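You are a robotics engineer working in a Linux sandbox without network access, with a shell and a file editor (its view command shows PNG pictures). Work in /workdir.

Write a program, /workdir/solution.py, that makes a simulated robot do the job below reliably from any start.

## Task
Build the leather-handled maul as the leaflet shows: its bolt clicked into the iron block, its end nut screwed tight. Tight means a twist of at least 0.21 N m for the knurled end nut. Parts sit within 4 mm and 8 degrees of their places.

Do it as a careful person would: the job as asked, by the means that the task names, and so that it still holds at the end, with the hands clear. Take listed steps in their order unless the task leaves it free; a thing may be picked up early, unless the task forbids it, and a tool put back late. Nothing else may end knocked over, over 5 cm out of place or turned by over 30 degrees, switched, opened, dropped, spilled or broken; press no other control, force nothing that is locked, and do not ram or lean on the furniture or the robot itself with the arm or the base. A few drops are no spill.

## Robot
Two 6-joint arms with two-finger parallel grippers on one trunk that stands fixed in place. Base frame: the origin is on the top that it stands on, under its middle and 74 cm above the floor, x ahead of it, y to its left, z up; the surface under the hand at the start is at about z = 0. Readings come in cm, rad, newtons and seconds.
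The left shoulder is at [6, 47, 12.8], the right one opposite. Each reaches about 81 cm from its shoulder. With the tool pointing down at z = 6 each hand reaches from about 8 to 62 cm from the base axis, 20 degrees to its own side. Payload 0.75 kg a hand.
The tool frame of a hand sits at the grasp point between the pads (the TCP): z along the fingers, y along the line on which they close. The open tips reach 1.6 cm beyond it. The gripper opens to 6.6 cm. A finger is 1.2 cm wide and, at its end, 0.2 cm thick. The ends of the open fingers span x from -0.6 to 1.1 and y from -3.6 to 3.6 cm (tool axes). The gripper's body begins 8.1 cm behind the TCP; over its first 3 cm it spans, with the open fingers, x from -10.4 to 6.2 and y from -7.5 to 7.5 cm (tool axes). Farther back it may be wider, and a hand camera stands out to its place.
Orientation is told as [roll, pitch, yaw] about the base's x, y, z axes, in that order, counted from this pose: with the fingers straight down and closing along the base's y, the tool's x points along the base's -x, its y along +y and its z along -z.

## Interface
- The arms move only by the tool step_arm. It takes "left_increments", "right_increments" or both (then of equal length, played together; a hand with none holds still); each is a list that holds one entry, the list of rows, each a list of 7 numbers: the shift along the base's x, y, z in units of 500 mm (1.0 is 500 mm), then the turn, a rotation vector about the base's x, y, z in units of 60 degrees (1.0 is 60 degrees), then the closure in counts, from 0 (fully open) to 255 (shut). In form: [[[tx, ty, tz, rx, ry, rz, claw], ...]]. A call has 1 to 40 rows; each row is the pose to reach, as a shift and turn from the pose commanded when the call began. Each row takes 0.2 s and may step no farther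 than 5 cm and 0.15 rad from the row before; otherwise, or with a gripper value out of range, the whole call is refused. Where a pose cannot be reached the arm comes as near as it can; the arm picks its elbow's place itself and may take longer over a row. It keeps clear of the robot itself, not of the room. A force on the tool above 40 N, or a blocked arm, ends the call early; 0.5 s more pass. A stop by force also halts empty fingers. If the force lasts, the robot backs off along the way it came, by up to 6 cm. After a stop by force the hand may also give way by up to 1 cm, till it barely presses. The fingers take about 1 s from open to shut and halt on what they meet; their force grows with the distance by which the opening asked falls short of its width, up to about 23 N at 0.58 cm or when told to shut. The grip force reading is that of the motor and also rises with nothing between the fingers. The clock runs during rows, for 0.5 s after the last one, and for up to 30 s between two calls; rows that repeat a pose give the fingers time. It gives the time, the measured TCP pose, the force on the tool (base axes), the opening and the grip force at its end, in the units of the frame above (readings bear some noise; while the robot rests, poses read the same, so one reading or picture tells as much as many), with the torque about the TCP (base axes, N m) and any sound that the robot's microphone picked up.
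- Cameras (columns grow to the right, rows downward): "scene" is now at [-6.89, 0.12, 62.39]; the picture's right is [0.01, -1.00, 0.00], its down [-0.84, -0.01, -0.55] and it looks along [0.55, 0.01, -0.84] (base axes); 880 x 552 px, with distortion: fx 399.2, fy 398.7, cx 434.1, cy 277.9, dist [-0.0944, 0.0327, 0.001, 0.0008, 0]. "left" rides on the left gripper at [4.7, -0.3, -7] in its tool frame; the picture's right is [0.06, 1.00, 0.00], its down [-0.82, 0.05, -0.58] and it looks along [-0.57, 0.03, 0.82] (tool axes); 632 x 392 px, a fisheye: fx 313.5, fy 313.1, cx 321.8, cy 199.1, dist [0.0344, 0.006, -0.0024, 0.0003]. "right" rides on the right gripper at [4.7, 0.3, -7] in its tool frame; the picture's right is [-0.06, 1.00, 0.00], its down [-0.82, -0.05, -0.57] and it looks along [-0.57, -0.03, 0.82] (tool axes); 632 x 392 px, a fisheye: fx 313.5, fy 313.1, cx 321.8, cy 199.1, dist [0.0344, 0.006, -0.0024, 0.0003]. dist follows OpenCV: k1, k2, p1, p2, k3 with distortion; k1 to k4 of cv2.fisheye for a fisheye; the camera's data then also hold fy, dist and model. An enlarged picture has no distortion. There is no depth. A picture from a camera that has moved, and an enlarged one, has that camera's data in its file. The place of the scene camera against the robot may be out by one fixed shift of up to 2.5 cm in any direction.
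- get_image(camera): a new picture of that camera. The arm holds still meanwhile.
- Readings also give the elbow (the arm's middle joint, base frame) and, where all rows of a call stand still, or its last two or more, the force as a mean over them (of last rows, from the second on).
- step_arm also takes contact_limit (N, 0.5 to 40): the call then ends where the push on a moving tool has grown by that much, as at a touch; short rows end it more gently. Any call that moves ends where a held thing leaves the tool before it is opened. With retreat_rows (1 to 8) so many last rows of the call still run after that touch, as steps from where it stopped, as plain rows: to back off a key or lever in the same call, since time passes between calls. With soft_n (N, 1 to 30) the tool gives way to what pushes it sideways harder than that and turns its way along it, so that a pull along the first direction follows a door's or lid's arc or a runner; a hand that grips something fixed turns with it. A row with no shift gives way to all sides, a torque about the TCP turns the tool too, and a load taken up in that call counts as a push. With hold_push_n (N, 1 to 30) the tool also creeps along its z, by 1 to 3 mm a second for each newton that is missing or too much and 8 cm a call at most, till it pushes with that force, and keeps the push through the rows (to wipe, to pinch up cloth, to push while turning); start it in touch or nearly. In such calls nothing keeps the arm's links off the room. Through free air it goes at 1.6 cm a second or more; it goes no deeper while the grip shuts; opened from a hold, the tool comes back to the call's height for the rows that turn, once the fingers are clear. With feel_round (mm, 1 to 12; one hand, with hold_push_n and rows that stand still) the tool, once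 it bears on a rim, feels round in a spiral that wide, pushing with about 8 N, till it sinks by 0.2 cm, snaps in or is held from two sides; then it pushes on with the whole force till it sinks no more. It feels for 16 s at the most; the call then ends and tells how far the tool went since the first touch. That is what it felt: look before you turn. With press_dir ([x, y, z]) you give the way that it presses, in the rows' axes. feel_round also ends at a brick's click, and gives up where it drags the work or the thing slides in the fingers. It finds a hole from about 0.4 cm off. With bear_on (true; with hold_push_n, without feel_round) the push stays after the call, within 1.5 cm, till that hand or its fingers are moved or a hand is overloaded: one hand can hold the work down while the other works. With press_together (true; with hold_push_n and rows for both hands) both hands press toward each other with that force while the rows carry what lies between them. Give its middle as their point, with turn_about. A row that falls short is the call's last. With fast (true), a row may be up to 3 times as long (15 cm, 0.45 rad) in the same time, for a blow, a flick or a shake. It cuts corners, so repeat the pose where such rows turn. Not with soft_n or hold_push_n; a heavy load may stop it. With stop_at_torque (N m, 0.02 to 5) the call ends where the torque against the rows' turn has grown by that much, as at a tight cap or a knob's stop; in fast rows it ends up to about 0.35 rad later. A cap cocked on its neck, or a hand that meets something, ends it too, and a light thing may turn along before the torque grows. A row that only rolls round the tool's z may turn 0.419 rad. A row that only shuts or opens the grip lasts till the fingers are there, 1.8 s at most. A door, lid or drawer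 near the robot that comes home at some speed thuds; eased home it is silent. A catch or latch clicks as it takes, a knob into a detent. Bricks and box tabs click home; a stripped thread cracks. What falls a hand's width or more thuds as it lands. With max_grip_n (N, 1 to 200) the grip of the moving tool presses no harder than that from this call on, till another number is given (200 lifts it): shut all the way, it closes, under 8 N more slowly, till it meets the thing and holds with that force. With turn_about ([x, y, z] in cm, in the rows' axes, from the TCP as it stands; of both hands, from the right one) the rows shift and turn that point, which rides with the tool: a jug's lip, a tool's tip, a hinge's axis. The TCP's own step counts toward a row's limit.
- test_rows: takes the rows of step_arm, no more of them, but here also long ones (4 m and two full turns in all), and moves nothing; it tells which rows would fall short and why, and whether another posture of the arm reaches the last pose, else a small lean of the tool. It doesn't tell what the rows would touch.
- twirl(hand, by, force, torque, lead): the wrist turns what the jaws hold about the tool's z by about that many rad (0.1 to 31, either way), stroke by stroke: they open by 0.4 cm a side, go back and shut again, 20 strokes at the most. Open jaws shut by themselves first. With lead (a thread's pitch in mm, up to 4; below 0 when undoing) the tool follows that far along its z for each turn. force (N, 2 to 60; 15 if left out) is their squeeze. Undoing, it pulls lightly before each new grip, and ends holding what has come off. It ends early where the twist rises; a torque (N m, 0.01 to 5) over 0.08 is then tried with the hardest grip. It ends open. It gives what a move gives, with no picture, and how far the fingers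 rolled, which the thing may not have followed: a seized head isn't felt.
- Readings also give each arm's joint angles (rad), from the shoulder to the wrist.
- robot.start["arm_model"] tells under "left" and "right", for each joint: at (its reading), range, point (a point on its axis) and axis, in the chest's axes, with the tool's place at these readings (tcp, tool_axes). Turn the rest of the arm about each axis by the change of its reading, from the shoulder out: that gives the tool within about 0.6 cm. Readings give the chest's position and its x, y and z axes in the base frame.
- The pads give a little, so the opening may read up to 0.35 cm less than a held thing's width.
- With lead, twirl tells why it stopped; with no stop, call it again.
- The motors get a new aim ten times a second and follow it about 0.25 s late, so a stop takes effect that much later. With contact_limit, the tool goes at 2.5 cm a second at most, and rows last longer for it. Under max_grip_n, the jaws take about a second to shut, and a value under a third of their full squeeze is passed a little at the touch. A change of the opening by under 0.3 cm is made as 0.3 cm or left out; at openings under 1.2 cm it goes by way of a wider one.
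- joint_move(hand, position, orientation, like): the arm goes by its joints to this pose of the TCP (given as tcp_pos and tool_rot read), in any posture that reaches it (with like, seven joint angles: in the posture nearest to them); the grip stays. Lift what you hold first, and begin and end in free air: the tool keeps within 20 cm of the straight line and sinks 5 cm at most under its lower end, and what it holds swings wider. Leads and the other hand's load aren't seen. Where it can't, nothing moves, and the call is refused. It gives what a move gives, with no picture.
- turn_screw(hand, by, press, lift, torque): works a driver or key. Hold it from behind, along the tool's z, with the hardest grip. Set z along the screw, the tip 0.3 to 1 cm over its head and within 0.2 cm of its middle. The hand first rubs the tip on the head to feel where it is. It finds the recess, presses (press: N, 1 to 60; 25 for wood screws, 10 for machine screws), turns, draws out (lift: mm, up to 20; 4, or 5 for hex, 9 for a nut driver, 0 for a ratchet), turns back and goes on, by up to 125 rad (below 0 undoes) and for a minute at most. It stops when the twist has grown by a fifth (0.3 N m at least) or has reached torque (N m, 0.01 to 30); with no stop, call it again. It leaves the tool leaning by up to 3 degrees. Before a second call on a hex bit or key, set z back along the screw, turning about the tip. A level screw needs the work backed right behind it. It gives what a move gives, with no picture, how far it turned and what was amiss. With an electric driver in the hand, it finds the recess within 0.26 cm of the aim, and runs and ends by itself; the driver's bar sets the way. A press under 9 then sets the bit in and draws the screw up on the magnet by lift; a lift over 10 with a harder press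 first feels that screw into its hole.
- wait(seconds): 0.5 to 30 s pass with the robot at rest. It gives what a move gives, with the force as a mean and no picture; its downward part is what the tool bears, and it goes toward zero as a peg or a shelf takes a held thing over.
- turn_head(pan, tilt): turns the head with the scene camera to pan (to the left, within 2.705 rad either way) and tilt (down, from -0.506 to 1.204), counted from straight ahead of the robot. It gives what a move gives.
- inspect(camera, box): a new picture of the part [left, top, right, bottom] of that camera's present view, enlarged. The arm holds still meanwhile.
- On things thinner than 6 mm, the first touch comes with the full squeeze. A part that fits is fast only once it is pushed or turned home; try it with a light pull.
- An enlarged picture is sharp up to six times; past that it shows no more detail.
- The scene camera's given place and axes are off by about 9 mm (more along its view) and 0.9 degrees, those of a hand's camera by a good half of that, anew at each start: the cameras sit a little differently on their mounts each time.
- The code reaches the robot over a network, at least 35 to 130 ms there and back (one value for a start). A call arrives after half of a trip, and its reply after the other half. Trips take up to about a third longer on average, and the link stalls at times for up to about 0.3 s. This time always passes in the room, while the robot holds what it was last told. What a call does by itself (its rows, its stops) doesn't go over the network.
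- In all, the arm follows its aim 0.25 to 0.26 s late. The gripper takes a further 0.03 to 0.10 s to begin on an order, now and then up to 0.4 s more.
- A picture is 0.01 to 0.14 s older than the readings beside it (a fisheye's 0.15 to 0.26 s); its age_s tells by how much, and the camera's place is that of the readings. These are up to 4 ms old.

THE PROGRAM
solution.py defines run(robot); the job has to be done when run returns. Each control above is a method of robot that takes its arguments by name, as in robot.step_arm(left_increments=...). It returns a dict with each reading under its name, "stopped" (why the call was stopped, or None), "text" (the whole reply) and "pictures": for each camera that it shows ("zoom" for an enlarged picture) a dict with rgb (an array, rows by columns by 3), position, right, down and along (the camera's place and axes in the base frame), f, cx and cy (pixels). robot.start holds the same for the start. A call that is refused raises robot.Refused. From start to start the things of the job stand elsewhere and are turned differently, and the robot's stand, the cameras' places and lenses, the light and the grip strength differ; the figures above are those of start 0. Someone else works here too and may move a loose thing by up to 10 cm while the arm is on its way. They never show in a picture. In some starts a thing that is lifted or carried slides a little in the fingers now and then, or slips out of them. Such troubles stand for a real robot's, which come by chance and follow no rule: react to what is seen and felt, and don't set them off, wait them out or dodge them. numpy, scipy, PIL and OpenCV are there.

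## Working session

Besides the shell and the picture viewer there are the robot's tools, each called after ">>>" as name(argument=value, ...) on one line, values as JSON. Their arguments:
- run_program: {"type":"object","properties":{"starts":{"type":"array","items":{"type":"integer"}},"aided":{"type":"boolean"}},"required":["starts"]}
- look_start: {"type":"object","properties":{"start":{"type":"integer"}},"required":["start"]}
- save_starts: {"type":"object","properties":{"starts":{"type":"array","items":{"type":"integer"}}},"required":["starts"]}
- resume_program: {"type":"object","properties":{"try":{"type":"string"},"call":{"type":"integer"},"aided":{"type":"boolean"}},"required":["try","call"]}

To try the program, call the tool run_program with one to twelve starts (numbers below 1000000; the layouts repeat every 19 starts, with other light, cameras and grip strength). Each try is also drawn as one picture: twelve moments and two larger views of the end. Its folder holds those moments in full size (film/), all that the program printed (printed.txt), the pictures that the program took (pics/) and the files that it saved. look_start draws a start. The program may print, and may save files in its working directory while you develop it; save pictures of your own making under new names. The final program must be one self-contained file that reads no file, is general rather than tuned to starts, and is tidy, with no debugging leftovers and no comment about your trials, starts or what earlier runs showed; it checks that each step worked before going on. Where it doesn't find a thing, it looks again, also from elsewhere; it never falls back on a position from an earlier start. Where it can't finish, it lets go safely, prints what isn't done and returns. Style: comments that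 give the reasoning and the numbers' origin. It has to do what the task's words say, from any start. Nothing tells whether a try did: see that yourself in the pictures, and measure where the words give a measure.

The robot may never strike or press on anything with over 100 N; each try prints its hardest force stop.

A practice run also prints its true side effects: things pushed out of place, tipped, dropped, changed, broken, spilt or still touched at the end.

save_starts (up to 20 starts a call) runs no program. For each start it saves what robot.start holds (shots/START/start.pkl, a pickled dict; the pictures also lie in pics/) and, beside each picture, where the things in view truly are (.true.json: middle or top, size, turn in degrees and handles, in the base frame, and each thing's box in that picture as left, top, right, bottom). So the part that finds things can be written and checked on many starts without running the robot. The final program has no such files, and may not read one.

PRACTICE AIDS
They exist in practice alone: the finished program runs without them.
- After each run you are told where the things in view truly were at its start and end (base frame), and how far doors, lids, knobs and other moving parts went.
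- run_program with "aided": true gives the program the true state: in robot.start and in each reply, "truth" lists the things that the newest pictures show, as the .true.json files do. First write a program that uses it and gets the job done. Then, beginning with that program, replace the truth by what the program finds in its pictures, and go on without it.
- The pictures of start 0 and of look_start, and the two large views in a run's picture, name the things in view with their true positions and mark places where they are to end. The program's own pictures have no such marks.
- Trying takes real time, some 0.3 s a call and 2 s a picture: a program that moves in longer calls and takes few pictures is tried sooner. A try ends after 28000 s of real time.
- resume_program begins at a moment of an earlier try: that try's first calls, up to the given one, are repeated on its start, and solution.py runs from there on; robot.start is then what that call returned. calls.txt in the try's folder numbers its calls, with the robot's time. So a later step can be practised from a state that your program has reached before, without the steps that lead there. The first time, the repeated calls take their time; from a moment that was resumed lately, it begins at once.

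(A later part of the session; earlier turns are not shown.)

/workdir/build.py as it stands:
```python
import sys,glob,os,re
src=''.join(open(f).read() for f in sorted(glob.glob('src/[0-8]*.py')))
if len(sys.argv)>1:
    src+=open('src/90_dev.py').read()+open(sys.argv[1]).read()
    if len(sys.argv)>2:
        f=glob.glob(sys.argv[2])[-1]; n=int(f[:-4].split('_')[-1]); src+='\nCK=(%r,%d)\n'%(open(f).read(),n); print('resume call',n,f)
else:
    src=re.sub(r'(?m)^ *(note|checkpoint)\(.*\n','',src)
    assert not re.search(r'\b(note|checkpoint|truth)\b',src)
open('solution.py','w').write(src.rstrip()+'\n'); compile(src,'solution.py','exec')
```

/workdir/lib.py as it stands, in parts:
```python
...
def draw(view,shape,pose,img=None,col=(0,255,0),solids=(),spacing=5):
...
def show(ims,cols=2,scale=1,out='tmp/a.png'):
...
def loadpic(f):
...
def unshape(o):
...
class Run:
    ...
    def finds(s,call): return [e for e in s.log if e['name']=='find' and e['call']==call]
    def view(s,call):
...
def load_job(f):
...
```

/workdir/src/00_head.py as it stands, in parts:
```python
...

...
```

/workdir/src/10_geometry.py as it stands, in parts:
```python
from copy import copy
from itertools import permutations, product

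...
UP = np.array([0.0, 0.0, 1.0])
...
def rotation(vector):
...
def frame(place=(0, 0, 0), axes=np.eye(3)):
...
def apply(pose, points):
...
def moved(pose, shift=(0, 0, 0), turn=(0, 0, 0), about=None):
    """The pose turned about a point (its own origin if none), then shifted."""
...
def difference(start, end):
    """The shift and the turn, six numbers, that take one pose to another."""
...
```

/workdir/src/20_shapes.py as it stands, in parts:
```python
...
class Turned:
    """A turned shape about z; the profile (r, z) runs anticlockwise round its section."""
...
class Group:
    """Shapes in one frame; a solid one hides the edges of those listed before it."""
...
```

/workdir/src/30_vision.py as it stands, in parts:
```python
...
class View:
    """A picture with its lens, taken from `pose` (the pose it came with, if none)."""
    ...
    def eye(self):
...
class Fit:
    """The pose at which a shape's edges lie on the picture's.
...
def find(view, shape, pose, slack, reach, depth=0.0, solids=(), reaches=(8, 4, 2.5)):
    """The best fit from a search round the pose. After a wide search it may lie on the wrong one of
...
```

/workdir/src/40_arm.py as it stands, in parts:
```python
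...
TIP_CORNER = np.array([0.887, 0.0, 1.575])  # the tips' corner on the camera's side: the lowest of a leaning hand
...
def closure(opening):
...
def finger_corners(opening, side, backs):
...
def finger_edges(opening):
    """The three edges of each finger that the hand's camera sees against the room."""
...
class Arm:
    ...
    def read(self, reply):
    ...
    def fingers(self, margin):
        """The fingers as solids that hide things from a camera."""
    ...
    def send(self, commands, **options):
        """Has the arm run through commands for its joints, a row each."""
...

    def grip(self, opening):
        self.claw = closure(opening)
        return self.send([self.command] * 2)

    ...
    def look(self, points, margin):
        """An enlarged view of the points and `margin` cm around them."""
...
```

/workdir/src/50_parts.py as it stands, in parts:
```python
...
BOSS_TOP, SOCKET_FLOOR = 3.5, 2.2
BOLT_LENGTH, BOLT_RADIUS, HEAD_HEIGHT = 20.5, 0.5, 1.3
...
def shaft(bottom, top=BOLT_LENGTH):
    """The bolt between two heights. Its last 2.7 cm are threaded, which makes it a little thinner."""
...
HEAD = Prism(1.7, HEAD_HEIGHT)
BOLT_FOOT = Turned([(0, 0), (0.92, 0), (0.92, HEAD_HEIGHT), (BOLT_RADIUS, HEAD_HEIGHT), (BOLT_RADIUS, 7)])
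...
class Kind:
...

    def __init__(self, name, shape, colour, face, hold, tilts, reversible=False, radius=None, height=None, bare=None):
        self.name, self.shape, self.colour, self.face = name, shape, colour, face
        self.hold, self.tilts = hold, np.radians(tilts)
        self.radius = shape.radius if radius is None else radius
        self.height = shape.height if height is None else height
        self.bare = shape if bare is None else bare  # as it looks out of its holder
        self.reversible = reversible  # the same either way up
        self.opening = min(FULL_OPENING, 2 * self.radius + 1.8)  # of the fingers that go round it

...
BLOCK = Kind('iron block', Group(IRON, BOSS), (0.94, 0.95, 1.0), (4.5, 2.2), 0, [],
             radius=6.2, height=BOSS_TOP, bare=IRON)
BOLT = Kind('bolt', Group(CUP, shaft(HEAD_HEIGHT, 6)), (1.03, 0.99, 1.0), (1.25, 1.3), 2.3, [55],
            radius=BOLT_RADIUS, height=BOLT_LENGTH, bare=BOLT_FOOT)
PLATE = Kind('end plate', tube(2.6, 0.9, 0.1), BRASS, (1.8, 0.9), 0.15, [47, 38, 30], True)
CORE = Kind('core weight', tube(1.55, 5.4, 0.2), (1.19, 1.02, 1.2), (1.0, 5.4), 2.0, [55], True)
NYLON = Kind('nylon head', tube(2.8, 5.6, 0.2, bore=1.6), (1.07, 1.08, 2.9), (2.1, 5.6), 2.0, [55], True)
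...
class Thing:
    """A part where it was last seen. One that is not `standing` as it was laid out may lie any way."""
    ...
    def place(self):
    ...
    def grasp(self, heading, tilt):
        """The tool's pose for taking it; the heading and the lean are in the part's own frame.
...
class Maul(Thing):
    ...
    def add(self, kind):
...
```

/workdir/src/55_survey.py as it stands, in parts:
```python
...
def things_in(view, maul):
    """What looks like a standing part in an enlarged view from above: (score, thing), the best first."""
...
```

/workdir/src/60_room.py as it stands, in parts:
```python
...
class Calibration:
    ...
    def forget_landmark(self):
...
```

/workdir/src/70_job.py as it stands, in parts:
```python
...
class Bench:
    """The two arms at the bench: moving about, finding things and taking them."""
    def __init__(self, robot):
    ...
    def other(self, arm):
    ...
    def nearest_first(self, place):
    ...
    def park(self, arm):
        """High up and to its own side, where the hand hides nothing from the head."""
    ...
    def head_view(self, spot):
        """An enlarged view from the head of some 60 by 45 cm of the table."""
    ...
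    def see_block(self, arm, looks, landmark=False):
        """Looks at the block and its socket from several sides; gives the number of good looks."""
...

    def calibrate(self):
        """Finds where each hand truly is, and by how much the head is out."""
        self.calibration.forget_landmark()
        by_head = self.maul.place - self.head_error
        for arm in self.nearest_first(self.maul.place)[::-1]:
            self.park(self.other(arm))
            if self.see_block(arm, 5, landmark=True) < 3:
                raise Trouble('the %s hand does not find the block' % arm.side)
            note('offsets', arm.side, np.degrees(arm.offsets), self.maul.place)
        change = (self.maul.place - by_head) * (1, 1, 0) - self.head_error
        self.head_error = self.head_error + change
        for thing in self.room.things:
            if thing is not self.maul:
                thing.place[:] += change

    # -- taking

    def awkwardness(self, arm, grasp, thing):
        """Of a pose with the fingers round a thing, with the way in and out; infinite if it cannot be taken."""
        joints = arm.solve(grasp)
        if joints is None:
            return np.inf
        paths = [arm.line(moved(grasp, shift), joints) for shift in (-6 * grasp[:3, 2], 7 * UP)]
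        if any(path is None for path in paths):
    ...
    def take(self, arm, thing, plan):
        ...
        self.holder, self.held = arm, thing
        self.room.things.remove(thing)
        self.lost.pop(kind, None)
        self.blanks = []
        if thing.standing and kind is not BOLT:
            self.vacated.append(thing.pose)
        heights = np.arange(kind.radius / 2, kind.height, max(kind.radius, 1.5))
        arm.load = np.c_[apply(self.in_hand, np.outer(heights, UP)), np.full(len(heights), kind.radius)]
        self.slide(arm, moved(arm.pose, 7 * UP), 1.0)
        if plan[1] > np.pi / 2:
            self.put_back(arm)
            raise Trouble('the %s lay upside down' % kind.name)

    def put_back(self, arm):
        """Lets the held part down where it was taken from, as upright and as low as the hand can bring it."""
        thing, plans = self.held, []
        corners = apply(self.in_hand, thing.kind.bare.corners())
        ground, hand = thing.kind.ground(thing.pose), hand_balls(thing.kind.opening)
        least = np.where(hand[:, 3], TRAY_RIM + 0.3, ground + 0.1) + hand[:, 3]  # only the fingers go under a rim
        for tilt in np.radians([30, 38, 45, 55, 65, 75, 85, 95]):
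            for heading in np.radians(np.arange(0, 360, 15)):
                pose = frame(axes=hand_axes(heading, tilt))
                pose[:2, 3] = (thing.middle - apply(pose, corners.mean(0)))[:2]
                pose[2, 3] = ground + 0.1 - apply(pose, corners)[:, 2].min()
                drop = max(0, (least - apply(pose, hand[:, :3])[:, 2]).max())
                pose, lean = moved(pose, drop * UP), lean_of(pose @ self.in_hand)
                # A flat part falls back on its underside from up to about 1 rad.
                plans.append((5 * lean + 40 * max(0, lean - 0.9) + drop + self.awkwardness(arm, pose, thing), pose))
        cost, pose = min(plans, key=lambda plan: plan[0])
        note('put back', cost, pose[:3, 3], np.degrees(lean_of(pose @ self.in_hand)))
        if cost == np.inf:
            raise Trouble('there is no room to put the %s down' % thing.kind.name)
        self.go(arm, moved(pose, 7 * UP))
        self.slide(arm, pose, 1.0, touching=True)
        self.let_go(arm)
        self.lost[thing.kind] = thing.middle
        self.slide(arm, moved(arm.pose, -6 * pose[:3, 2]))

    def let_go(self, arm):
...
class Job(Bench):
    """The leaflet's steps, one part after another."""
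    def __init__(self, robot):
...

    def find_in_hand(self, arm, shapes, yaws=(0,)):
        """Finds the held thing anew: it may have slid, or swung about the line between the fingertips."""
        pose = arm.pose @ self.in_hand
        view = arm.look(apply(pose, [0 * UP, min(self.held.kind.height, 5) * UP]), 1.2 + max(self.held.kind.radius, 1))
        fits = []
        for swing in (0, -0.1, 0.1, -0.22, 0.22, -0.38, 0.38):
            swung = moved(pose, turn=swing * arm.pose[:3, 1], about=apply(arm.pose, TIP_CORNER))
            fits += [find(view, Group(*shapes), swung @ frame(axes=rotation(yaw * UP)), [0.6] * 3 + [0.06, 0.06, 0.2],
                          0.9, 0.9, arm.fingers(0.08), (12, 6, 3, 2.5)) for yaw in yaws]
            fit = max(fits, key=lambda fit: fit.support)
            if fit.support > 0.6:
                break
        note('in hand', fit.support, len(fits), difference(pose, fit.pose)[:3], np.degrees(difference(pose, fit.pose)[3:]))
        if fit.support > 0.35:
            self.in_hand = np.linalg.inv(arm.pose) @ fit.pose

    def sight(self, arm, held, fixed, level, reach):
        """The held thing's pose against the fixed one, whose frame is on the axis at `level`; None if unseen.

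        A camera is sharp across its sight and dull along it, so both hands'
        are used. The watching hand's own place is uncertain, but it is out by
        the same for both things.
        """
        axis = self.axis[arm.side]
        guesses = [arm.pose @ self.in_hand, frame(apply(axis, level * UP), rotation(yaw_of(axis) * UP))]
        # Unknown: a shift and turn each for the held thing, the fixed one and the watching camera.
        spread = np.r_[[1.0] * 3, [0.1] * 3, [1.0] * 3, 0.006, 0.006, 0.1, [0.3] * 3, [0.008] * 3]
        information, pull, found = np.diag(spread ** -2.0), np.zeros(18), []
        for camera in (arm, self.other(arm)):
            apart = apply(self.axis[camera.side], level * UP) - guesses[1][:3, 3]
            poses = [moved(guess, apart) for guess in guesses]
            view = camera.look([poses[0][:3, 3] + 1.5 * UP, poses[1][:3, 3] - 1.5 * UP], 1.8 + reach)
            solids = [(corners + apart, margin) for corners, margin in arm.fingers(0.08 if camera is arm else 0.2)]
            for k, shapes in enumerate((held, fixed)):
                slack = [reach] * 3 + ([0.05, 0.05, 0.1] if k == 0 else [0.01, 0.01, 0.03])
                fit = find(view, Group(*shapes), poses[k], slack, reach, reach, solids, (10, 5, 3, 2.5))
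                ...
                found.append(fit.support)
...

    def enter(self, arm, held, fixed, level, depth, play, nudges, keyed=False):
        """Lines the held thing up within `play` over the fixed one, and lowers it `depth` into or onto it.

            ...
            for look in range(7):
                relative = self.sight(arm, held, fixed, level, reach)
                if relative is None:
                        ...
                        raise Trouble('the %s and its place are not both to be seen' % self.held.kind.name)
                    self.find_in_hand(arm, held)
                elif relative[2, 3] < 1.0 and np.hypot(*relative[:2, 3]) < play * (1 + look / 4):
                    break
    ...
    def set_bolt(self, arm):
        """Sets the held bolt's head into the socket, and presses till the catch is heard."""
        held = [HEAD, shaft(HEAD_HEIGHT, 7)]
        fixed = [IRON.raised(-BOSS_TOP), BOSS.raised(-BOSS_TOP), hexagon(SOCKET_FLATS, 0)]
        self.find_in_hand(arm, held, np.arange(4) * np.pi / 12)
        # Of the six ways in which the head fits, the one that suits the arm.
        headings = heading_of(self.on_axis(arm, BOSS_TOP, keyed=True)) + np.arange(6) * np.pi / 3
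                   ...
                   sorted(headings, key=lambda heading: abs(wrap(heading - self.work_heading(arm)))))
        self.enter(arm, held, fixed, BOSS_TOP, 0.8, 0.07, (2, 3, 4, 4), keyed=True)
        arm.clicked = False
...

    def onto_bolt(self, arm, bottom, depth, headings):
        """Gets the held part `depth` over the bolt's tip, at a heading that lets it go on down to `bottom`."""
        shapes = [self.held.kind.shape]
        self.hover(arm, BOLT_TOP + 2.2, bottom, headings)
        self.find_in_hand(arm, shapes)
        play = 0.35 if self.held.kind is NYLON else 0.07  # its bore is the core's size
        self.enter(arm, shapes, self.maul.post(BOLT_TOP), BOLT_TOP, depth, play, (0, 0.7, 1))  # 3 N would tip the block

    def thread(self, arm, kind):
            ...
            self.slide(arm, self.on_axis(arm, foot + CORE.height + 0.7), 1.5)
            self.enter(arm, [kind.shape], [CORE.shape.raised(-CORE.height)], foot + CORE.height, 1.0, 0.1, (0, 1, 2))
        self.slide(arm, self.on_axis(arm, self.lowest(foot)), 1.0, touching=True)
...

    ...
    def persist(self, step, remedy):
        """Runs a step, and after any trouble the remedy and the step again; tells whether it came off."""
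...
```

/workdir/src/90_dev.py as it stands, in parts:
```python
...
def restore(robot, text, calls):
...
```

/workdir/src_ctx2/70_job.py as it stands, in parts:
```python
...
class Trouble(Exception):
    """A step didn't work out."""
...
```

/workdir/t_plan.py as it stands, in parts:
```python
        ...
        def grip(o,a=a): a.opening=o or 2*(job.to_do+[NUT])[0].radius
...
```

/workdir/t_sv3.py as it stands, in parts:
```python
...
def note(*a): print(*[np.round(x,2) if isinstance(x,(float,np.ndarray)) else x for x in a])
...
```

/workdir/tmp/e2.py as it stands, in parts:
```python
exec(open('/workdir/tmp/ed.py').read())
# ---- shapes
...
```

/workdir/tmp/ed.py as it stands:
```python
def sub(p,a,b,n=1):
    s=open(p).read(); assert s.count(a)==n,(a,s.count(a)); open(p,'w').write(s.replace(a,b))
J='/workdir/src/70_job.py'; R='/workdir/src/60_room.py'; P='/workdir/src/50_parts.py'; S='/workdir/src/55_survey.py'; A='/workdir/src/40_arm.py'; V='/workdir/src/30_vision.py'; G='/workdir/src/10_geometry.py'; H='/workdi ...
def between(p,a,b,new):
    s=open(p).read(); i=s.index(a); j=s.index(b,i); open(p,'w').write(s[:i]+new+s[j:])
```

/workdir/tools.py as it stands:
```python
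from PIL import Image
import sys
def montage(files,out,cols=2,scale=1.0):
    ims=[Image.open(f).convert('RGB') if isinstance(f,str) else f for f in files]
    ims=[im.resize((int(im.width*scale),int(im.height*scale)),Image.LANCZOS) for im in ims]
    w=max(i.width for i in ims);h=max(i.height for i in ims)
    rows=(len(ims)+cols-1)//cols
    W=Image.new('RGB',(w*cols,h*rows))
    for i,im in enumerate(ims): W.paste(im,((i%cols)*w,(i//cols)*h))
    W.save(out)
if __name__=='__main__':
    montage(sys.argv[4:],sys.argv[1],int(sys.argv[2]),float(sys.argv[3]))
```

```bash
cd /workdir && cat > tmp/hd.py <<'E'
import sys; sys.path.insert(0,'/workdir')
from lib import *
import os
out=[]
for d in sorted(glob.glob('runs/02[3-9]_start*')):
    if not os.path.exists(d+'/log.pkl'): continue
    R=Run(d[5:])
    calls=[e['call'] for e in R.log if e['name']=='find' and isinstance(e['args'][0],dict) and e['args'][0]['__cls__']=='Group' and e['args'][0]['shapes'][0]['__cls__']=='Prism' and e['args'][2][0][0]==0.6 and e['args'][2][0][5]==0.2]
    for c in list(dict.fromkeys(calls))[:1]:
        try: v=R.view(c)
        except KeyError: continue
        e=max(R.finds(c),key=lambda e:e['support']); shape,pose,a,k=unshape(e['args'])
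        h=Fit(v,HEAD,e['pose'],[0.03]*3+[0.01]*3,a[3],(2.5,))
        print(d[5:],c,'%.2f head %.2f'%(e['support'],h.support), difference(R.finds(c)[0]['args'][1],e['pose'])[:3])
E
python3 tmp/hd.py; ls runs/033_start85/pics | sed -n '1,200p' | tr '\n' ' '; sed -n 1,12p runs/033_start85/printed.txt
```

```text
023_start20 40 0.70 head 0.68 [0.05 0.07 0.04]
023_start21 43 0.76 head 0.74 [ 0.07 -0.01  0.02]
023_start22 45 0.79 head 0.76 [-0.03 -0.11  0.05]
023_start23 40 0.79 head 0.68 [-0.07 -0.12  0.11]
023_start25 40 0.72 head 0.65 [ 0.07 -0.1   0.13]
023_start27 68 0.80 head 0.76 [0.   0.04 0.05]
023_start29 43 0.88 head 0.80 [ 0.04  0.07 -0.01]
023_start30 40 0.73 head 0.69 [ 0.09 -0.11  0.05]
023_start36 56 0.77 head 0.71 [0.02 0.16 0.08]
023_start38 40 0.73 head 0.73 [ 0.07  0.11 -0.  ]
026_start50 56 0.69 head 0.68 [-0.02  0.02  0.11]
026_start51 56 0.73 head 0.70 [0.18 0.17 0.05]
026_start52 56 0.70 head 0.69 [0.16 0.02 0.12]
026_start53 56 0.79 head 0.71 [-0.    0.03  0.03]
026_start54 56 0.75 head 0.67 [ 0.07 -0.04  0.01]
026_start55 56 0.75 head 0.70 [0.04 0.06 0.06]
026_start56 56 0.87 head 0.76 [0.11 0.07 0.09]
026_start57 56 0.77 head 0.73 [ 0.13 -0.    0.09]
026_start58 56 0.71 head 0.71 [-0.05  0.25 -0.08]
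026_start59 57 0.71 head 0.68 [0.05 0.1  0.01]
026_start60 57 0.85 head 0.78 [ 0.04 -0.04  0.07]
026_start61 56 0.86 head 0.77 [0.09 0.01 0.07]
027_start43 181 0.78 head 0.77 [-1.01  0.45  1.85]
027_start45 104 0.78 head 0.72 [-0.09  0.07  0.16]
027_start47 156 0.82 head 0.77 [0.07 0.04 0.05]
027_start48 127 0.35 head 0.21 [-0.21 -0.09  0.29]
027_start49 114 0.78 head 0.75 [ 0.   -0.02  0.15]
028_start43 115 0.78 head 0.74 [-0.03  0.1   0.28]
028_start46 105 0.74 head 0.72 [-0.08  0.11  0.22]
028_start48 88 0.85 head 0.82 [0.11 0.17 0.43]
028_start49 88 0.78 head 0.72 [-0.05 -0.08 -0.06]
029_start50 56 0.69 head 0.69 [-0.02 -0.05  0.14]
029_start54 56 0.79 head 0.69 [0.12 0.01 0.11]
029_start60 57 0.77 head 0.78 [ 0.01 -0.04  0.09]
029_start62 56 0.76 head 0.70 [0.06 0.02 0.11]
029_start63 56 0.78 head 0.74 [0.12 0.07 0.08]
029_start64 56 0.72 head 0.68 [0.04 0.01 0.13]
029_start65 57 0.76 head 0.68 [0.   0.1  0.18]
029_start66 57 0.81 head 0.71 [ 0.07 -0.09  0.09]
000_left.json 000_left.png 000_right.json 000_right.png 000_scene.json 000_scene.png 010_zoom.json 010_zoom.png 012_zoom.json 012_zoom.png 014_zoom.json 014_zoom.png 017_zoom.json 017_zoom.png 019_zoom.json 019_zoom.png 021_zoom.json 021_zoom.png 024_zoom.json 024_zoom.png 026_zoom.json 026_zoom.png 028_zoom.json 028_zoom.png 031_zoom.json 031_zoom.png 034_zoom.json 034_zoom.png 036_zoom.json 036_zoom.png 039_zoom.json 039_zoom.png 041_zoom.json 041_zoom.png 044_zoom.json 044_zoom.png 048_zoom.json 048_zoom.png 050_zoom.json 050_zoom.png 053_zoom.json 053_zoom.png 055_zoom.json 055_zoom.png 058_zoom.json 058_zoom.png 064_zoom.json 064_zoom.png 066_zoom.json 066_zoom.png 071_zoom.json 071_zoom.png 078_zoom.json 078_zoom.png 080_zoom.json 080_zoom.png 083_zoom.json 083_zoom.png 085_zoom.json 085_zoom.png 088_zoom.json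 088_zoom.png 090_zoom.json 090_zoom.png 096_zoom.json 096_zoom.png 099_zoom.json 099_zoom.png 101_zoom.json 101_zoom.png 104_zoom.json 104_zoom.png 106_zoom.json 106_zoom.png 108_zoom.json 108_zoom.png 114_zoom.json 114_zoom.png 117_zoom.json 117_zoom.png 119_zoom.json 119_zoom.png 121_zoom.json 121_zoom.png 124_zoom.json 124_zoom.png 126_zoom.json 126_zoom.png 132_zoom.json 132_zoom.png 134_zoom.json 134_zoom.png 136_zoom.json 136_zoom.png 139_zoom.json 139_zoom.png 141_zoom.json 141_zoom.png 143_zoom.json 143_zoom.png 149_zoom.json 149_zoom.png 151_zoom.json 151_zoom.png 154_zoom.json 154_zoom.png 156_zoom.json 156_zoom.png 158_zoom.json 158_zoom.png 161_zoom.json 161_zoom.png 166_zoom.json 166_zoom.png 168_zoom.json 168_zoom.png 171_zoom.json 171_zoom.png 173_zoom.json 173_zoom.png 175_zoom.json 175_zoom.png 177_zoom.json 177_zoom.png 183_zoom.json 183_zoom.png 185_zoom.json 185_zoom.png 187_zoom.json 187_zoom.png 190_zoom.json 190_zoom.png 192_zoom.json 192_zoom.png 194_zoom.json 194_zoom.png Trouble: the left arm does not reach the bolt.
Trouble: the left arm does not reach the bolt.
Trouble: the left arm does not reach the bolt.
Trouble: the left arm does not reach the bolt.
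Trouble: the left arm does not reach the bolt.
Trouble: the left arm does not reach the bolt.
Trouble: the left arm does not reach the bolt.
Trouble: the left arm does not reach the bolt.
Trouble: stopped in row 12 (left hand): the force on the tool passed its limit at 45 N (the readings are from after the stop); the commanded pose is now the measured one.
Trouble: stopped in row 10 (left hand): the force on the tool passed its limit at 55 N (the readings are from after the stop); the commanded pose is now the measured one.
Trouble: stopped in row 10 (left hand): the force on the tool passed its limit at 61 N (the readings are from after the stop); the commanded pose is now the measured one.
Trouble: stopped in row 11 (left hand): the force on the tool passed its limit at 54 N (the readings are from after the stop); the commanded pose is now the measured one.
```

```bash
cd /workdir && cat > tmp/hd2.py <<'E'
import sys; sys.path.insert(0,'/workdir')
from lib import *
job=load_job(glob.glob('runs/029_start50/ck_left12*')[0])
d='runs/033_start85/pics/'
calls=open('runs/033_start85/calls.txt').read().split('\n')
print('\n'.join(c[:150] for c in calls[54:60]))
# nominal in-hand
th=Thing(BOLT,np.eye(4)); g=th.grasp(0,BOLT.tilts[0]); in_hand=np.linalg.inv(g)
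arm=job.arms['left']
p0=loadpic(d+'000_left.png')
print(list(p0))
nom=frame([4.7,-0.3,-7],np.array([[0.06,1,0],[-.82,.05,-.58],[-.57,.03,.82]]).T)
fit=find(View(p0,nom),finger_edges(6.6),np.eye(4),[0.4]*3+[0.008]*3,reach=1.4,depth=2.5,reaches=(10,6,4,2.5))
mount=np.linalg.inv(fit.pose)@nom; print(fit.support)
ims=[]
for n in ('058','078','096','114','132'):
    v=View(loadpic(d+n+'_zoom.png'),mount); sol=[(finger_corners(0.9,s,(0,7)),0.08) for s in (1,-1)]
    fits=[]
    for swing in (0,-.1,.1,-.22,.22,-.38,.38):
        sw=moved(in_hand,turn=swing*np.array([0,1,0]),about=TIP_CORNER)
        fits+=[find(v,Group(HEAD,shaft(HEAD_HEIGHT,7)),sw@frame(axes=rotation(y*UP)),[0.6]*3+[.06,.06,.2],.9,.9,sol,(12,6,3,2.5)) for y in np.arange(4)*np.pi/12]
    f=max(fits,key=lambda f:f.support)
    print(n,round(f.support,2),'head',round(Fit(v,HEAD,f.pose,[0.03]*3+[0.01]*3,sol,(2.5,)).support,2),'maxhead',round(max(Fit(v,HEAD,f.pose,[0.03]*3+[0.01]*3,sol,(2.5,)).support for f in fits),2))
    ims.append(draw(v,Group(HEAD,shaft(HEAD_HEIGHT,7)),f.pose,solids=sol))
show(ims[:3],3,0.7)
E
python3 tmp/hd2.py
```

```text
55 97.9 s step_arm
56 100.9 s step_arm
57 101.0 s inspect
58 112.1 s step_arm
59 117.1 s step_arm
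60 120.7 s step_arm
['position', 'right', 'down', 'along', 'f', 'cx', 'cy', 'fy', 'dist', 'model', 'age_s', 'rgb']
0.9242064011051698
058 0.19 head 0.24 maxhead 0.24
078 0.17 head 0.41 maxhead 0.41
096 0.18 head 0.35 maxhead 0.35
114 0.16 head 0.0 maxhead 0.0
132 0.15 head 0.33 maxhead 0.33
```

View /workdir/tmp/a.png

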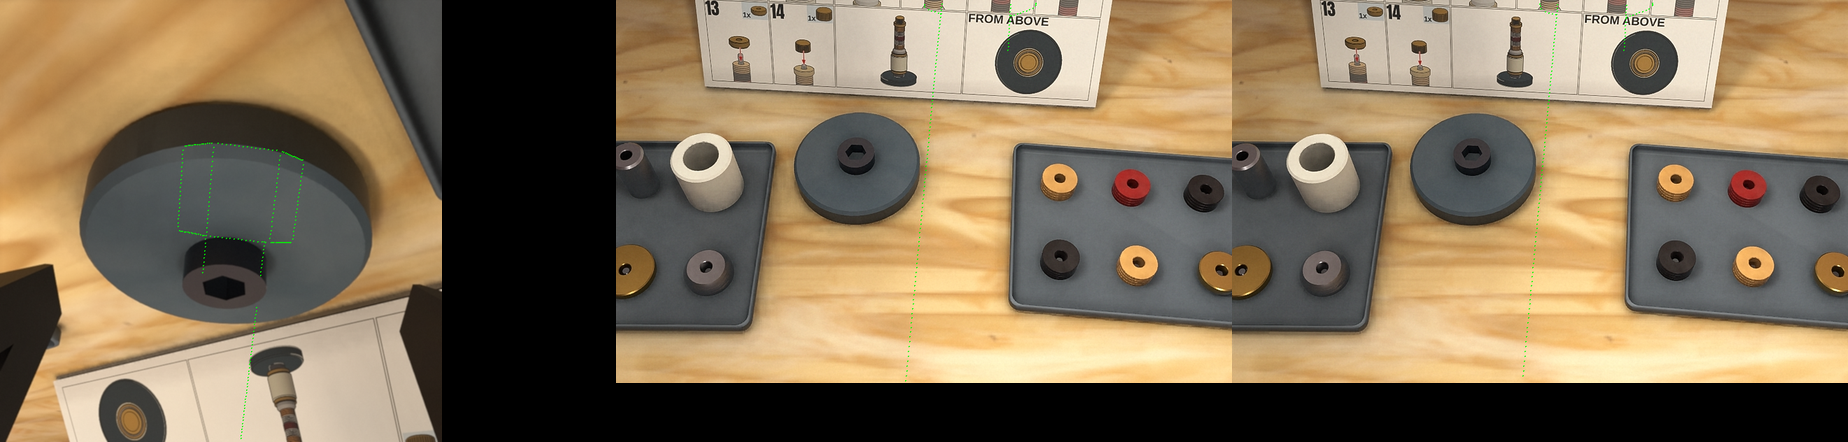

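```bash
cd /workdir && python3 - <<'E'
import json,glob
for f in sorted(glob.glob('runs/033_start85/pics/*_zoom.json'))[18:60]:
    j=json.load(open(f)); print(f[-13:-10],[round(x) for x in j['position']],round(j['f']),end=' | ')
E
```

```text
055 [33, 28, 19] 887 | 058 [19, 19, 14] 697 | 064 [25, 48, 8] 734 | 066 [26, 46, 6] 708 | 071 [27, 43, 12] 537 | 078 [-7, 0, 62] 1018 | 080 [-8, -6, 63] 1018 | 083 [-8, 6, 63] 1018 | 085 [26, -7, 20] 618 | 088 [18, 2, 13] 520 | 090 [17, 31, 38] 497 | 096 [-7, 0, 62] 1018 | 099 [-8, -6, 63] 1018 | 101 [-8, 6, 63] 1018 | 104 [26, -7, 20] 618 | 106 [18, 2, 13] 510 | 108 [17, 31, 38] 533 | 114 [-7, 0, 62] 1018 | 117 [-8, -6, 63] 1018 | 119 [-8, 6, 63] 1018 | 121 [26, -7, 20] 615 | 124 [18, 2, 13] 508 | 126 [17, 31, 38] 523 | 132 [-7, 0, 62] 1018 | 134 [-8, -6, 63] 1018 | 136 [-8, 6, 63] 1018 | 139 [26, -7, 20] 615 | 141 [18, 2, 13] 512 | 143 [17, 31, 38] 524 | 149 [-7, 0, 62] 1018 | 151 [-8, -6, 63] 1018 | 154 [-8, 6, 63] 1018 | 156 [26, -7, 20] 615 | 158 [19, 2, 13] 508 | 161 [17, 31, 38] 526 | 166 [-7, 0, 62] 1018 | 168 [-8, -6, 63] 1018 | 171 [-8, 6, 63] 1018 | 173 [26, -7, 20] 615 | 175 [18, 2, 13] 515 | 177 [17, 31, 38] 523 | 183 [-7, 0, 62] 1018 | 
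```

```bash
cd /workdir && sed -i "s/('058','078','096','114','132')/('071','090','108','126','143','161','177')/; s/^print('\\\\n'.*//" tmp/hd2.py && python3 tmp/hd2.py
```

```text
['position', 'right', 'down', 'along', 'f', 'cx', 'cy', 'fy', 'dist', 'model', 'age_s', 'rgb']
0.9242064011051698
071 0.54 head 0.28 maxhead 0.51
090 0.6 head 0.25 maxhead 0.49
108 0.64 head 0.28 maxhead 0.44
126 0.65 head 0.31 maxhead 0.45
143 0.63 head 0.28 maxhead 0.45
161 0.62 head 0.27 maxhead 0.4
177 0.63 head 0.31 maxhead 0.44
```

View /workdir/tmp/a.png

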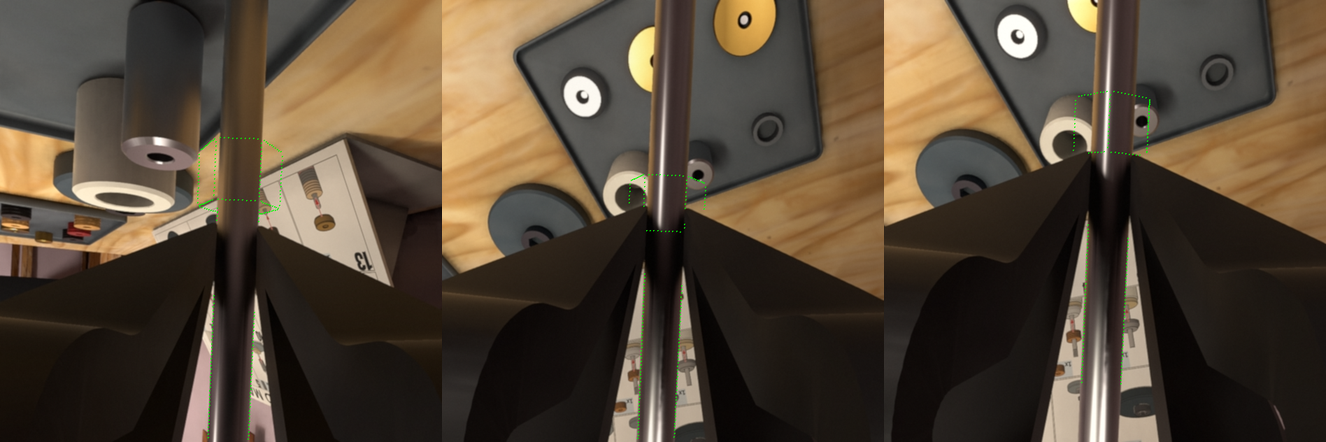

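```bash
cd /workdir && cat > tmp/hd3.py <<'E'
import sys; sys.path.insert(0,'/workdir')
from lib import *
import os
from multiprocessing import Pool
def one(d):
    out=[]
    if not os.path.exists(d+'/log.pkl'): return out
    R=Run(d[5:])
    for kind in (CORE,NYLON):
        calls=[e['call'] for e in R.log if e['name']=='find' and isinstance(e['args'][0],dict) and e['args'][0]['__cls__']=='Group' and e['args'][0]['shapes'][0].get('radius')==kind.radius and e['args'][2][0][0]==0.6 and e['args'][2][0][5]==0.2]
        for c in list(dict.fromkeys(calls))[:1]:
            try: v=R.view(c)
            except KeyError: continue
            e=max(R.finds(c),key=lambda e:e['support']); shape,pose,a,k=unshape(e['args']); sol=a[3]
            foot=Turned([(0,0),(kind.radius-.2,0),(kind.radius,.2),(kind.radius,1.3)])
            s='%s %s'%(d[5:],kind.name[:4])
            for sl in (0,1,1.5,2.2,3):
                f=find(v,shape,e['pose']@frame(sl*UP),*a)
                s+=' | %.2f %.2f d%.1f'%(f.support,Fit(v,foot,f.pose,[0.03]*3+[0.01]*3,sol,(2.5,)).support,(np.linalg.inv(e['pose'])@f.pose)[2,3])
            out.append(s)
    return out
with Pool(6) as p:
    for o in p.map(one,sorted(glob.glob('runs/02[69]_start*'))): 
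        for s in o: print(s)
E
python3 tmp/hd3.py; nproc
```

```text
026_start50 core | 0.73 0.73 d-0.0 | 0.73 0.73 d0.0 | 0.31 0.40 d0.4 | 0.31 0.14 d3.3 | 0.39 0.17 d3.6
026_start50 nylo | 0.72 0.69 d0.0 | 0.72 0.69 d0.0 | 0.24 0.15 d0.6 | 0.20 0.12 d3.0 | 0.19 0.12 d3.0
026_start51 core | 0.88 0.86 d0.0 | 0.88 0.86 d0.0 | 0.40 0.22 d2.6 | 0.39 0.23 d2.6 | 0.39 0.24 d2.4
026_start51 nylo | 0.86 0.76 d-0.0 | 0.86 0.76 d0.0 | 0.28 0.19 d0.7 | 0.27 0.19 d0.8 | 0.22 0.18 d2.1
026_start52 core | 0.83 0.79 d0.0 | 0.83 0.79 d-0.0 | 0.30 0.21 d2.6 | 0.47 0.27 d3.4 | 0.46 0.27 d3.4
026_start52 nylo | 0.86 0.80 d0.0 | 0.86 0.79 d0.0 | 0.25 0.20 d1.4 | 0.25 0.20 d1.4 | 0.35 0.19 d3.7
026_start53 core | 0.79 0.77 d0.0 | 0.79 0.77 d0.0 | 0.31 0.20 d0.4 | 0.32 0.16 d2.7 | 0.36 0.12 d3.4
026_start53 nylo | 0.78 0.72 d-0.0 | 0.78 0.72 d0.0 | 0.27 0.14 d0.4 | 0.25 0.16 d1.5 | 0.24 0.21 d2.2
026_start54 core | 0.75 0.82 d-0.0 | 0.75 0.82 d-0.0 | 0.24 0.21 d0.6 | 0.37 0.21 d2.6 | 0.40 0.12 d3.5
026_start54 nylo | 0.87 0.82 d0.0 | 0.87 0.82 d-0.0 | 0.37 0.01 d0.3 | 0.30 0.16 d2.7 | 0.29 0.16 d2.7
026_start55 core | 0.84 0.81 d0.0 | 0.84 0.81 d0.0 | 0.39 0.17 d2.6 | 0.45 0.21 d3.4 | 0.45 0.19 d3.5
026_start55 nylo | 0.79 0.69 d-0.0 | 0.79 0.69 d0.0 | 0.35 0.02 d0.3 | 0.25 0.16 d1.3 | 0.26 0.12 d3.0
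026_start56 core | 0.83 0.84 d-0.0 | 0.83 0.83 d-0.0 | 0.46 0.21 d2.6 | 0.44 0.26 d2.5 | 0.49 0.32 d3.4
026_start56 nylo | 0.81 0.77 d0.0 | 0.81 0.77 d0.0 | 0.35 0.04 d0.2 | 0.28 0.13 d2.8 | 0.31 0.11 d3.6
026_start57 core | 0.81 0.83 d-0.0 | 0.81 0.83 d-0.0 | 0.30 0.20 d2.3 | 0.29 0.22 d2.2 | 0.38 0.20 d2.5
026_start57 nylo | 0.79 0.73 d-0.0 | 0.79 0.73 d-0.0 | 0.26 0.07 d0.2 | 0.29 0.19 d2.7 | 0.29 0.19 d2.7
026_start58 core | 0.86 0.86 d-0.0 | 0.86 0.86 d-0.0 | 0.50 0.17 d0.1 | 0.31 0.27 d2.6 | 0.40 0.28 d3.8
026_start58 nylo | 0.82 0.70 d0.0 | 0.82 0.70 d-0.0 | 0.39 0.02 d0.3 | 0.25 0.20 d1.7 | 0.32 0.11 d3.7
026_start59 core | 0.81 0.81 d-0.0 | 0.81 0.80 d0.0 | 0.36 0.47 d0.3 | 0.35 0.18 d2.4 | 0.32 0.19 d2.4
026_start59 nylo | 0.81 0.78 d0.0 | 0.81 0.77 d0.0 | 0.25 0.19 d1.1 | 0.28 0.19 d3.1 | 0.33 0.17 d3.8
026_start60 core | 0.88 0.89 d-0.0 | 0.88 0.89 d-0.0 | 0.46 0.24 d2.6 | 0.42 0.23 d3.3 | 0.45 0.24 d2.6
026_start60 nylo | 0.76 0.69 d-0.0 | 0.76 0.69 d-0.0 | 0.27 0.16 d1.1 | 0.27 0.16 d1.1 | 0.21 0.18 d3.5
026_start61 core | 0.83 0.81 d-0.0 | 0.82 0.81 d-0.0 | 0.32 0.23 d2.3 | 0.34 0.27 d2.4 | 0.41 0.18 d3.3
026_start61 nylo | 0.82 0.71 d-0.0 | 0.82 0.71 d-0.0 | 0.38 0.03 d0.4 | 0.29 0.21 d2.4 | 0.27 0.20 d2.4
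029_start50 core | 0.74 0.75 d0.0 | 0.74 0.75 d-0.0 | 0.29 0.13 d2.7 | 0.40 0.25 d2.4 | 0.41 0.10 d3.7
029_start50 nylo | 0.72 0.68 d-0.0 | 0.72 0.68 d-0.0 | 0.24 0.15 d0.6 | 0.21 0.16 d1.4 | 0.21 0.12 d3.1
029_start54 core | 0.74 0.80 d-0.0 | 0.74 0.80 d-0.0 | 0.22 0.21 d0.8 | 0.36 0.22 d2.4 | 0.41 0.14 d3.4
029_start54 nylo | 0.86 0.82 d-0.0 | 0.86 0.82 d-0.0 | 0.37 0.01 d0.3 | 0.22 0.16 d1.8 | 0.30 0.16 d2.6
029_start60 core | 0.88 0.88 d0.0 | 0.88 0.88 d0.0 | 0.38 0.24 d1.8 | 0.51 0.23 d3.1 | 0.46 0.26 d2.5
029_start60 nylo | 0.79 0.65 d-0.0 | 0.79 0.64 d0.0 | 0.43 0.11 d0.1 | 0.29 0.20 d2.5 | 0.23 0.19 d2.3
029_start62 core | 0.80 0.86 d0.0 | 0.80 0.86 d0.0 | 0.37 0.25 d2.5 | 0.37 0.25 d2.5 | 0.34 0.27 d3.5
029_start62 nylo | 0.78 0.66 d-0.0 | 0.77 0.65 d-0.0 | 0.26 0.16 d0.8 | 0.25 0.19 d1.6 | 0.17 0.07 d3.6
029_start63 core | 0.88 0.86 d0.0 | 0.88 0.86 d-0.0 | 0.37 0.25 d2.3 | 0.37 0.25 d2.3 | 0.37 0.24 d2.3
029_start63 nylo | 0.87 0.78 d0.0 | 0.87 0.78 d0.0 | 0.42 0.07 d0.0 | 0.26 0.17 d1.0 | 0.28 0.11 d3.0
029_start65 core | 0.82 0.80 d-0.0 | 0.82 0.80 d-0.0 | 0.44 0.22 d0.1 | 0.37 0.20 d3.4 | 0.37 0.20 d3.2
029_start65 nylo | 0.78 0.73 d0.0 | 0.78 0.73 d-0.0 | 0.28 0.19 d0.4 | 0.28 0.21 d2.7 | 0.28 0.18 d3.0
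029_start66 core | 0.83 0.81 d-0.0 | 0.83 0.80 d-0.0 | 0.36 0.56 d0.2 | 0.26 0.18 d2.4 | 0.24 0.22 d2.2
029_start66 nylo | 0.84 0.75 d0.0 | 0.84 0.75 d0.0 | 0.27 0.17 d1.1 | 0.24 0.16 d1.4 | 0.23 0.19 d2.3
2
```

```bash
cd /workdir && cat > tmp/e3.py <<'E'
exec(open('/workdir/tmp/ed.py').read())
# ---- A
between(J,"    def calibrate(self):","    # -- taking",'''    def block_by_head(self, spot):
        """Where the head sees the block, with the hands out of its way."""
        for arm in self.arms.values():
            self.park(arm)
        for _, thing in things_in(self.head_view(spot), self.maul):
            if thing.kind is BLOCK:
                return thing.place
        raise Trouble('the iron block is not to be seen')

    def calibrate(self):
        """Finds where each hand truly is, and by how much the head is out; for that the block has to stay put."""
        self.calibration.forget_landmark()
        spot = tuple(self.maul.place[:2])
        by_head = self.block_by_head(spot)
        self.maul.place[:] = by_head
        for arm in self.nearest_first(self.maul.place)[::-1]:
            self.park(self.other(arm))
            if self.see_block(arm, 5, landmark=True) < 3:
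                raise Trouble('the %s hand does not find the block' % arm.side)
            note('offsets', arm.side, np.degrees(arm.offsets), self.maul.place)
        shift = np.linalg.norm(self.block_by_head(spot) - by_head)
        note('block by head', by_head, shift)
        if shift > 0.5:  # two looks from the head agree within 2 mm
            raise Trouble('the block has been moved')
        change = (self.maul.place - by_head) * (1, 1, 0)
        self.head_error = self.head_error + change
        for thing in self.room.things:
            if thing is not self.maul:
                thing.place[:] += change

''')
# ---- B
sub(A,'''    def grip(self, opening):
        self.claw = closure(opening)
        return self.send([self.command] * 2)''','''    def grip(self, opening, **options):
        self.claw = closure(opening)
        return self.send([self.command] * 2, **options)''')
sub(J,'''        self.slide(arm, moved(arm.pose, 7 * UP), 1.0)
        if plan[1] > np.pi / 2:
            self.put_back(arm)
            raise Trouble('the %s lay upside down' % kind.name)
''','''        self.lift(arm)
        if plan[1] > np.pi / 2:
            self.put_back(arm)
            raise Trouble('the %s lay upside down' % kind.name)

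    def lift(self, arm):
        """Lifts the held part. A tall one may slide far down and yet stay in the fingers.
        The hand then goes back with its grip eased, so that the part's stand pushes it up again."""
        grasp, in_hand = arm.pose, self.in_hand
        self.slide(arm, moved(grasp, 7 * UP), 1.0)
        for _ in range(2):
            if self.held.kind.height < 3 or self.find_in_hand(arm):
                return
            print('The %s has slid in the fingers.' % self.held.kind.name)
            self.in_hand = in_hand
            try:
                self.slide(arm, grasp, 0.6, touching=True, max_grip_n=5)  # enough for the 300 g of the core
            finally:
                arm.grip(0, max_grip_n=200)
            note('pushed back', difference(grasp, arm.pose)[:3], self.robot.last[arm.side + '_wrist_force'], self.robot.last[arm.side + '_finger_force'])
            self.slide(arm, moved(grasp, 7 * UP), 1.0)

    def find_in_hand(self, arm):
        """Finds the held thing anew, and tells whether that is sure. It may have slid by up to 1 cm,
        or swung about the line between the fingertips."""
        kind, pose, fits = self.held.kind, arm.pose @ self.in_hand, []
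        view = arm.look(apply(pose, [0 * UP, min(kind.height, 5) * UP]), 1.2 + max(kind.radius, 1))
        for swing in (0, -0.1, 0.1, -0.22, 0.22, -0.38, 0.38):
            swung = moved(pose, turn=swing * arm.pose[:3, 1], about=apply(arm.pose, TIP_CORNER))
            fits += [find(view, Group(*kind.in_hand), swung @ frame(axes=rotation(yaw * UP)),
                          [0.6] * 3 + [0.06, 0.06, 0.2], 0.9, 0.9, arm.fingers(0.08), (12, 6, 3, 2.5))
                     for yaw in np.arange(4 if kind is BOLT else 1) * np.pi / 12]
            fit = max(fits, key=lambda fit: fit.support)
            if fit.support > 0.6:
                break
        # The bolt's shank fits anywhere along its length, so it is the head that counts.
        support = Fit(view, kind.in_hand[0], fit.pose, [0.03] * 3 + [0.01] * 3, arm.fingers(0.08), [2.5]).support
        note('in hand', fit.support, support, len(fits), difference(pose, fit.pose)[:3], np.degrees(difference(pose, fit.pose)[3:]))
        if support > (0.45 if kind is BOLT else 0.35):
            self.in_hand = np.linalg.inv(arm.pose) @ fit.pose
        return support > 0.57
''')
between(J,"    def find_in_hand(self, arm, shapes, yaws=(0,)):","    def sight(",'')
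sub(J,"def sight(self, arm, held, fixed, level, reach):","def sight(self, arm, fixed, level, reach):")
sub(J,"enumerate((held, fixed))","enumerate((self.held.kind.in_hand, fixed))")
sub(J,"def enter(self, arm, held, fixed,","def enter(self, arm, fixed,")
sub(J,"self.sight(arm, held, fixed,","self.sight(arm, fixed,",2)
sub(J,"self.find_in_hand(arm, held)\n","self.find_in_hand(arm)\n")
sub(J,"        held = [HEAD, shaft(HEAD_HEIGHT, 7)]\n","")
sub(J,"        self.find_in_hand(arm, held, np.arange(4) * np.pi / 12)\n","""        if not self.find_in_hand(arm) and self.attempt > 1:
            self.put_back(arm)
            raise Trouble('the bolt has shifted in the fingers')
""")
sub(J,"self.enter(arm, held, fixed, BOSS_TOP","self.enter(arm, fixed, BOSS_TOP")
sub(J,"        shapes = [self.held.kind.shape]\n","")
sub(J,"self.find_in_hand(arm, shapes)","self.find_in_hand(arm)")
sub(J,"self.enter(arm, shapes, self.maul.post","self.enter(arm, self.maul.post")
sub(J,"self.enter(arm, [kind.shape], [CORE","self.enter(arm, [CORE")
sub(J,'''        self.slide(arm, pose, 1.0, touching=True)
        self.let_go(arm)
        self.lost[thing.kind] = thing.middle''','''        with suppress(Trouble):  # a part that has slid in the fingers lands early, and is let go there
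            self.slide(arm, pose, 1.0, touching=True, contact_limit=20)
        self.let_go(arm)
        self.lost[thing.kind] = thing.middle''')
sub('/workdir/src/00_head.py',"from copy import copy\n","from contextlib import suppress\nfrom copy import copy\n")
sub(P,'''        self.bare = shape if bare is None else bare  # as it looks out of its holder
''','''        self.bare = shape if bare is None else bare  # as it looks out of its holder
        self.in_hand = [shape] if in_hand is None else in_hand  # what the hand's camera sees of it, from below up
''')
sub(P,"    def __init__(self, name, shape, colour, face, hold, tilts, reversible=False, radius=None, height=None, bare=None):",
"    def __init__(self, name, shape, colour, face, hold, tilts, reversible=False,\n                 radius=None, height=None, bare=None, in_hand=None):")
sub(P,"radius=BOLT_RADIUS, height=BOLT_LENGTH, bare=BOLT_FOOT)","radius=BOLT_RADIUS, height=BOLT_LENGTH, bare=BOLT_FOOT, in_hand=[HEAD, shaft(HEAD_HEIGHT, 7)])")
E
python3 tmp/e3.py && grep -n "held\b" src/70_job.py | grep -v "self.held" 
cat > xg.py <<'E'
def experiment(robot):
    job = restore(robot, *CK) if 'CK' in globals() else Job(robot)
    rng = np.random.default_rng(int(abs(robot.start['left_tcp_pos'][0]) * 1000))
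    lift = Bench.lift; done = set()
    def sliding(self, arm):
        kind = self.held.kind
        if kind.height < 3 or kind in done: return lift(self, arm)
        done.add(kind)
        by = rng.uniform(1.5, 6.5) if kind is BOLT else rng.uniform(1.2, 2.8)
        slide = self.slide
        def first(arm, pose, *a, **k):
            del self.slide
            arm.grip(2 * kind.radius + 0.9); self.holder = None
            slide(arm, moved(arm.pose, by * UP), 1.0); arm.grip(0); self.holder = arm
            note('SLID', kind.name, by)
            return slide(arm, pose, *a, **k)
        self.slide = first
        lift(self, arm)
    Bench.lift = sliding
    if not job.axis:
        job.persist(job.wake, job.get_clear); job.persist(job.prepare, job.recover)
    while len(job.to_do) > 9 and job.persist(job.fit_next, job.recover): pass
    job.persist(job.put_away, job.get_clear)
E
python3 build.py xg.py
```

```text
Traceback (most recent call last):
  File "/workdir/tmp/e3.py", line 108, in <module>
    sub('/workdir/src/00_head.py',"from copy import copy\n","from contextlib import suppress\nfrom copy import copy\n")
    ~~~^^^^^^^^^^^^^^^^^^^^^^^^^^^^^^^^^^^^^^^^^^^^^^^^^^^^^^^^^^^^^^^^^^^^^^^^^^^^^^^^^^^^^^^^^^^^^^^^^^^^^^^^^^^^^^^^
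  File "<string>", line 2, in sub
AssertionError: ('from copy import copy\n', 0)
```

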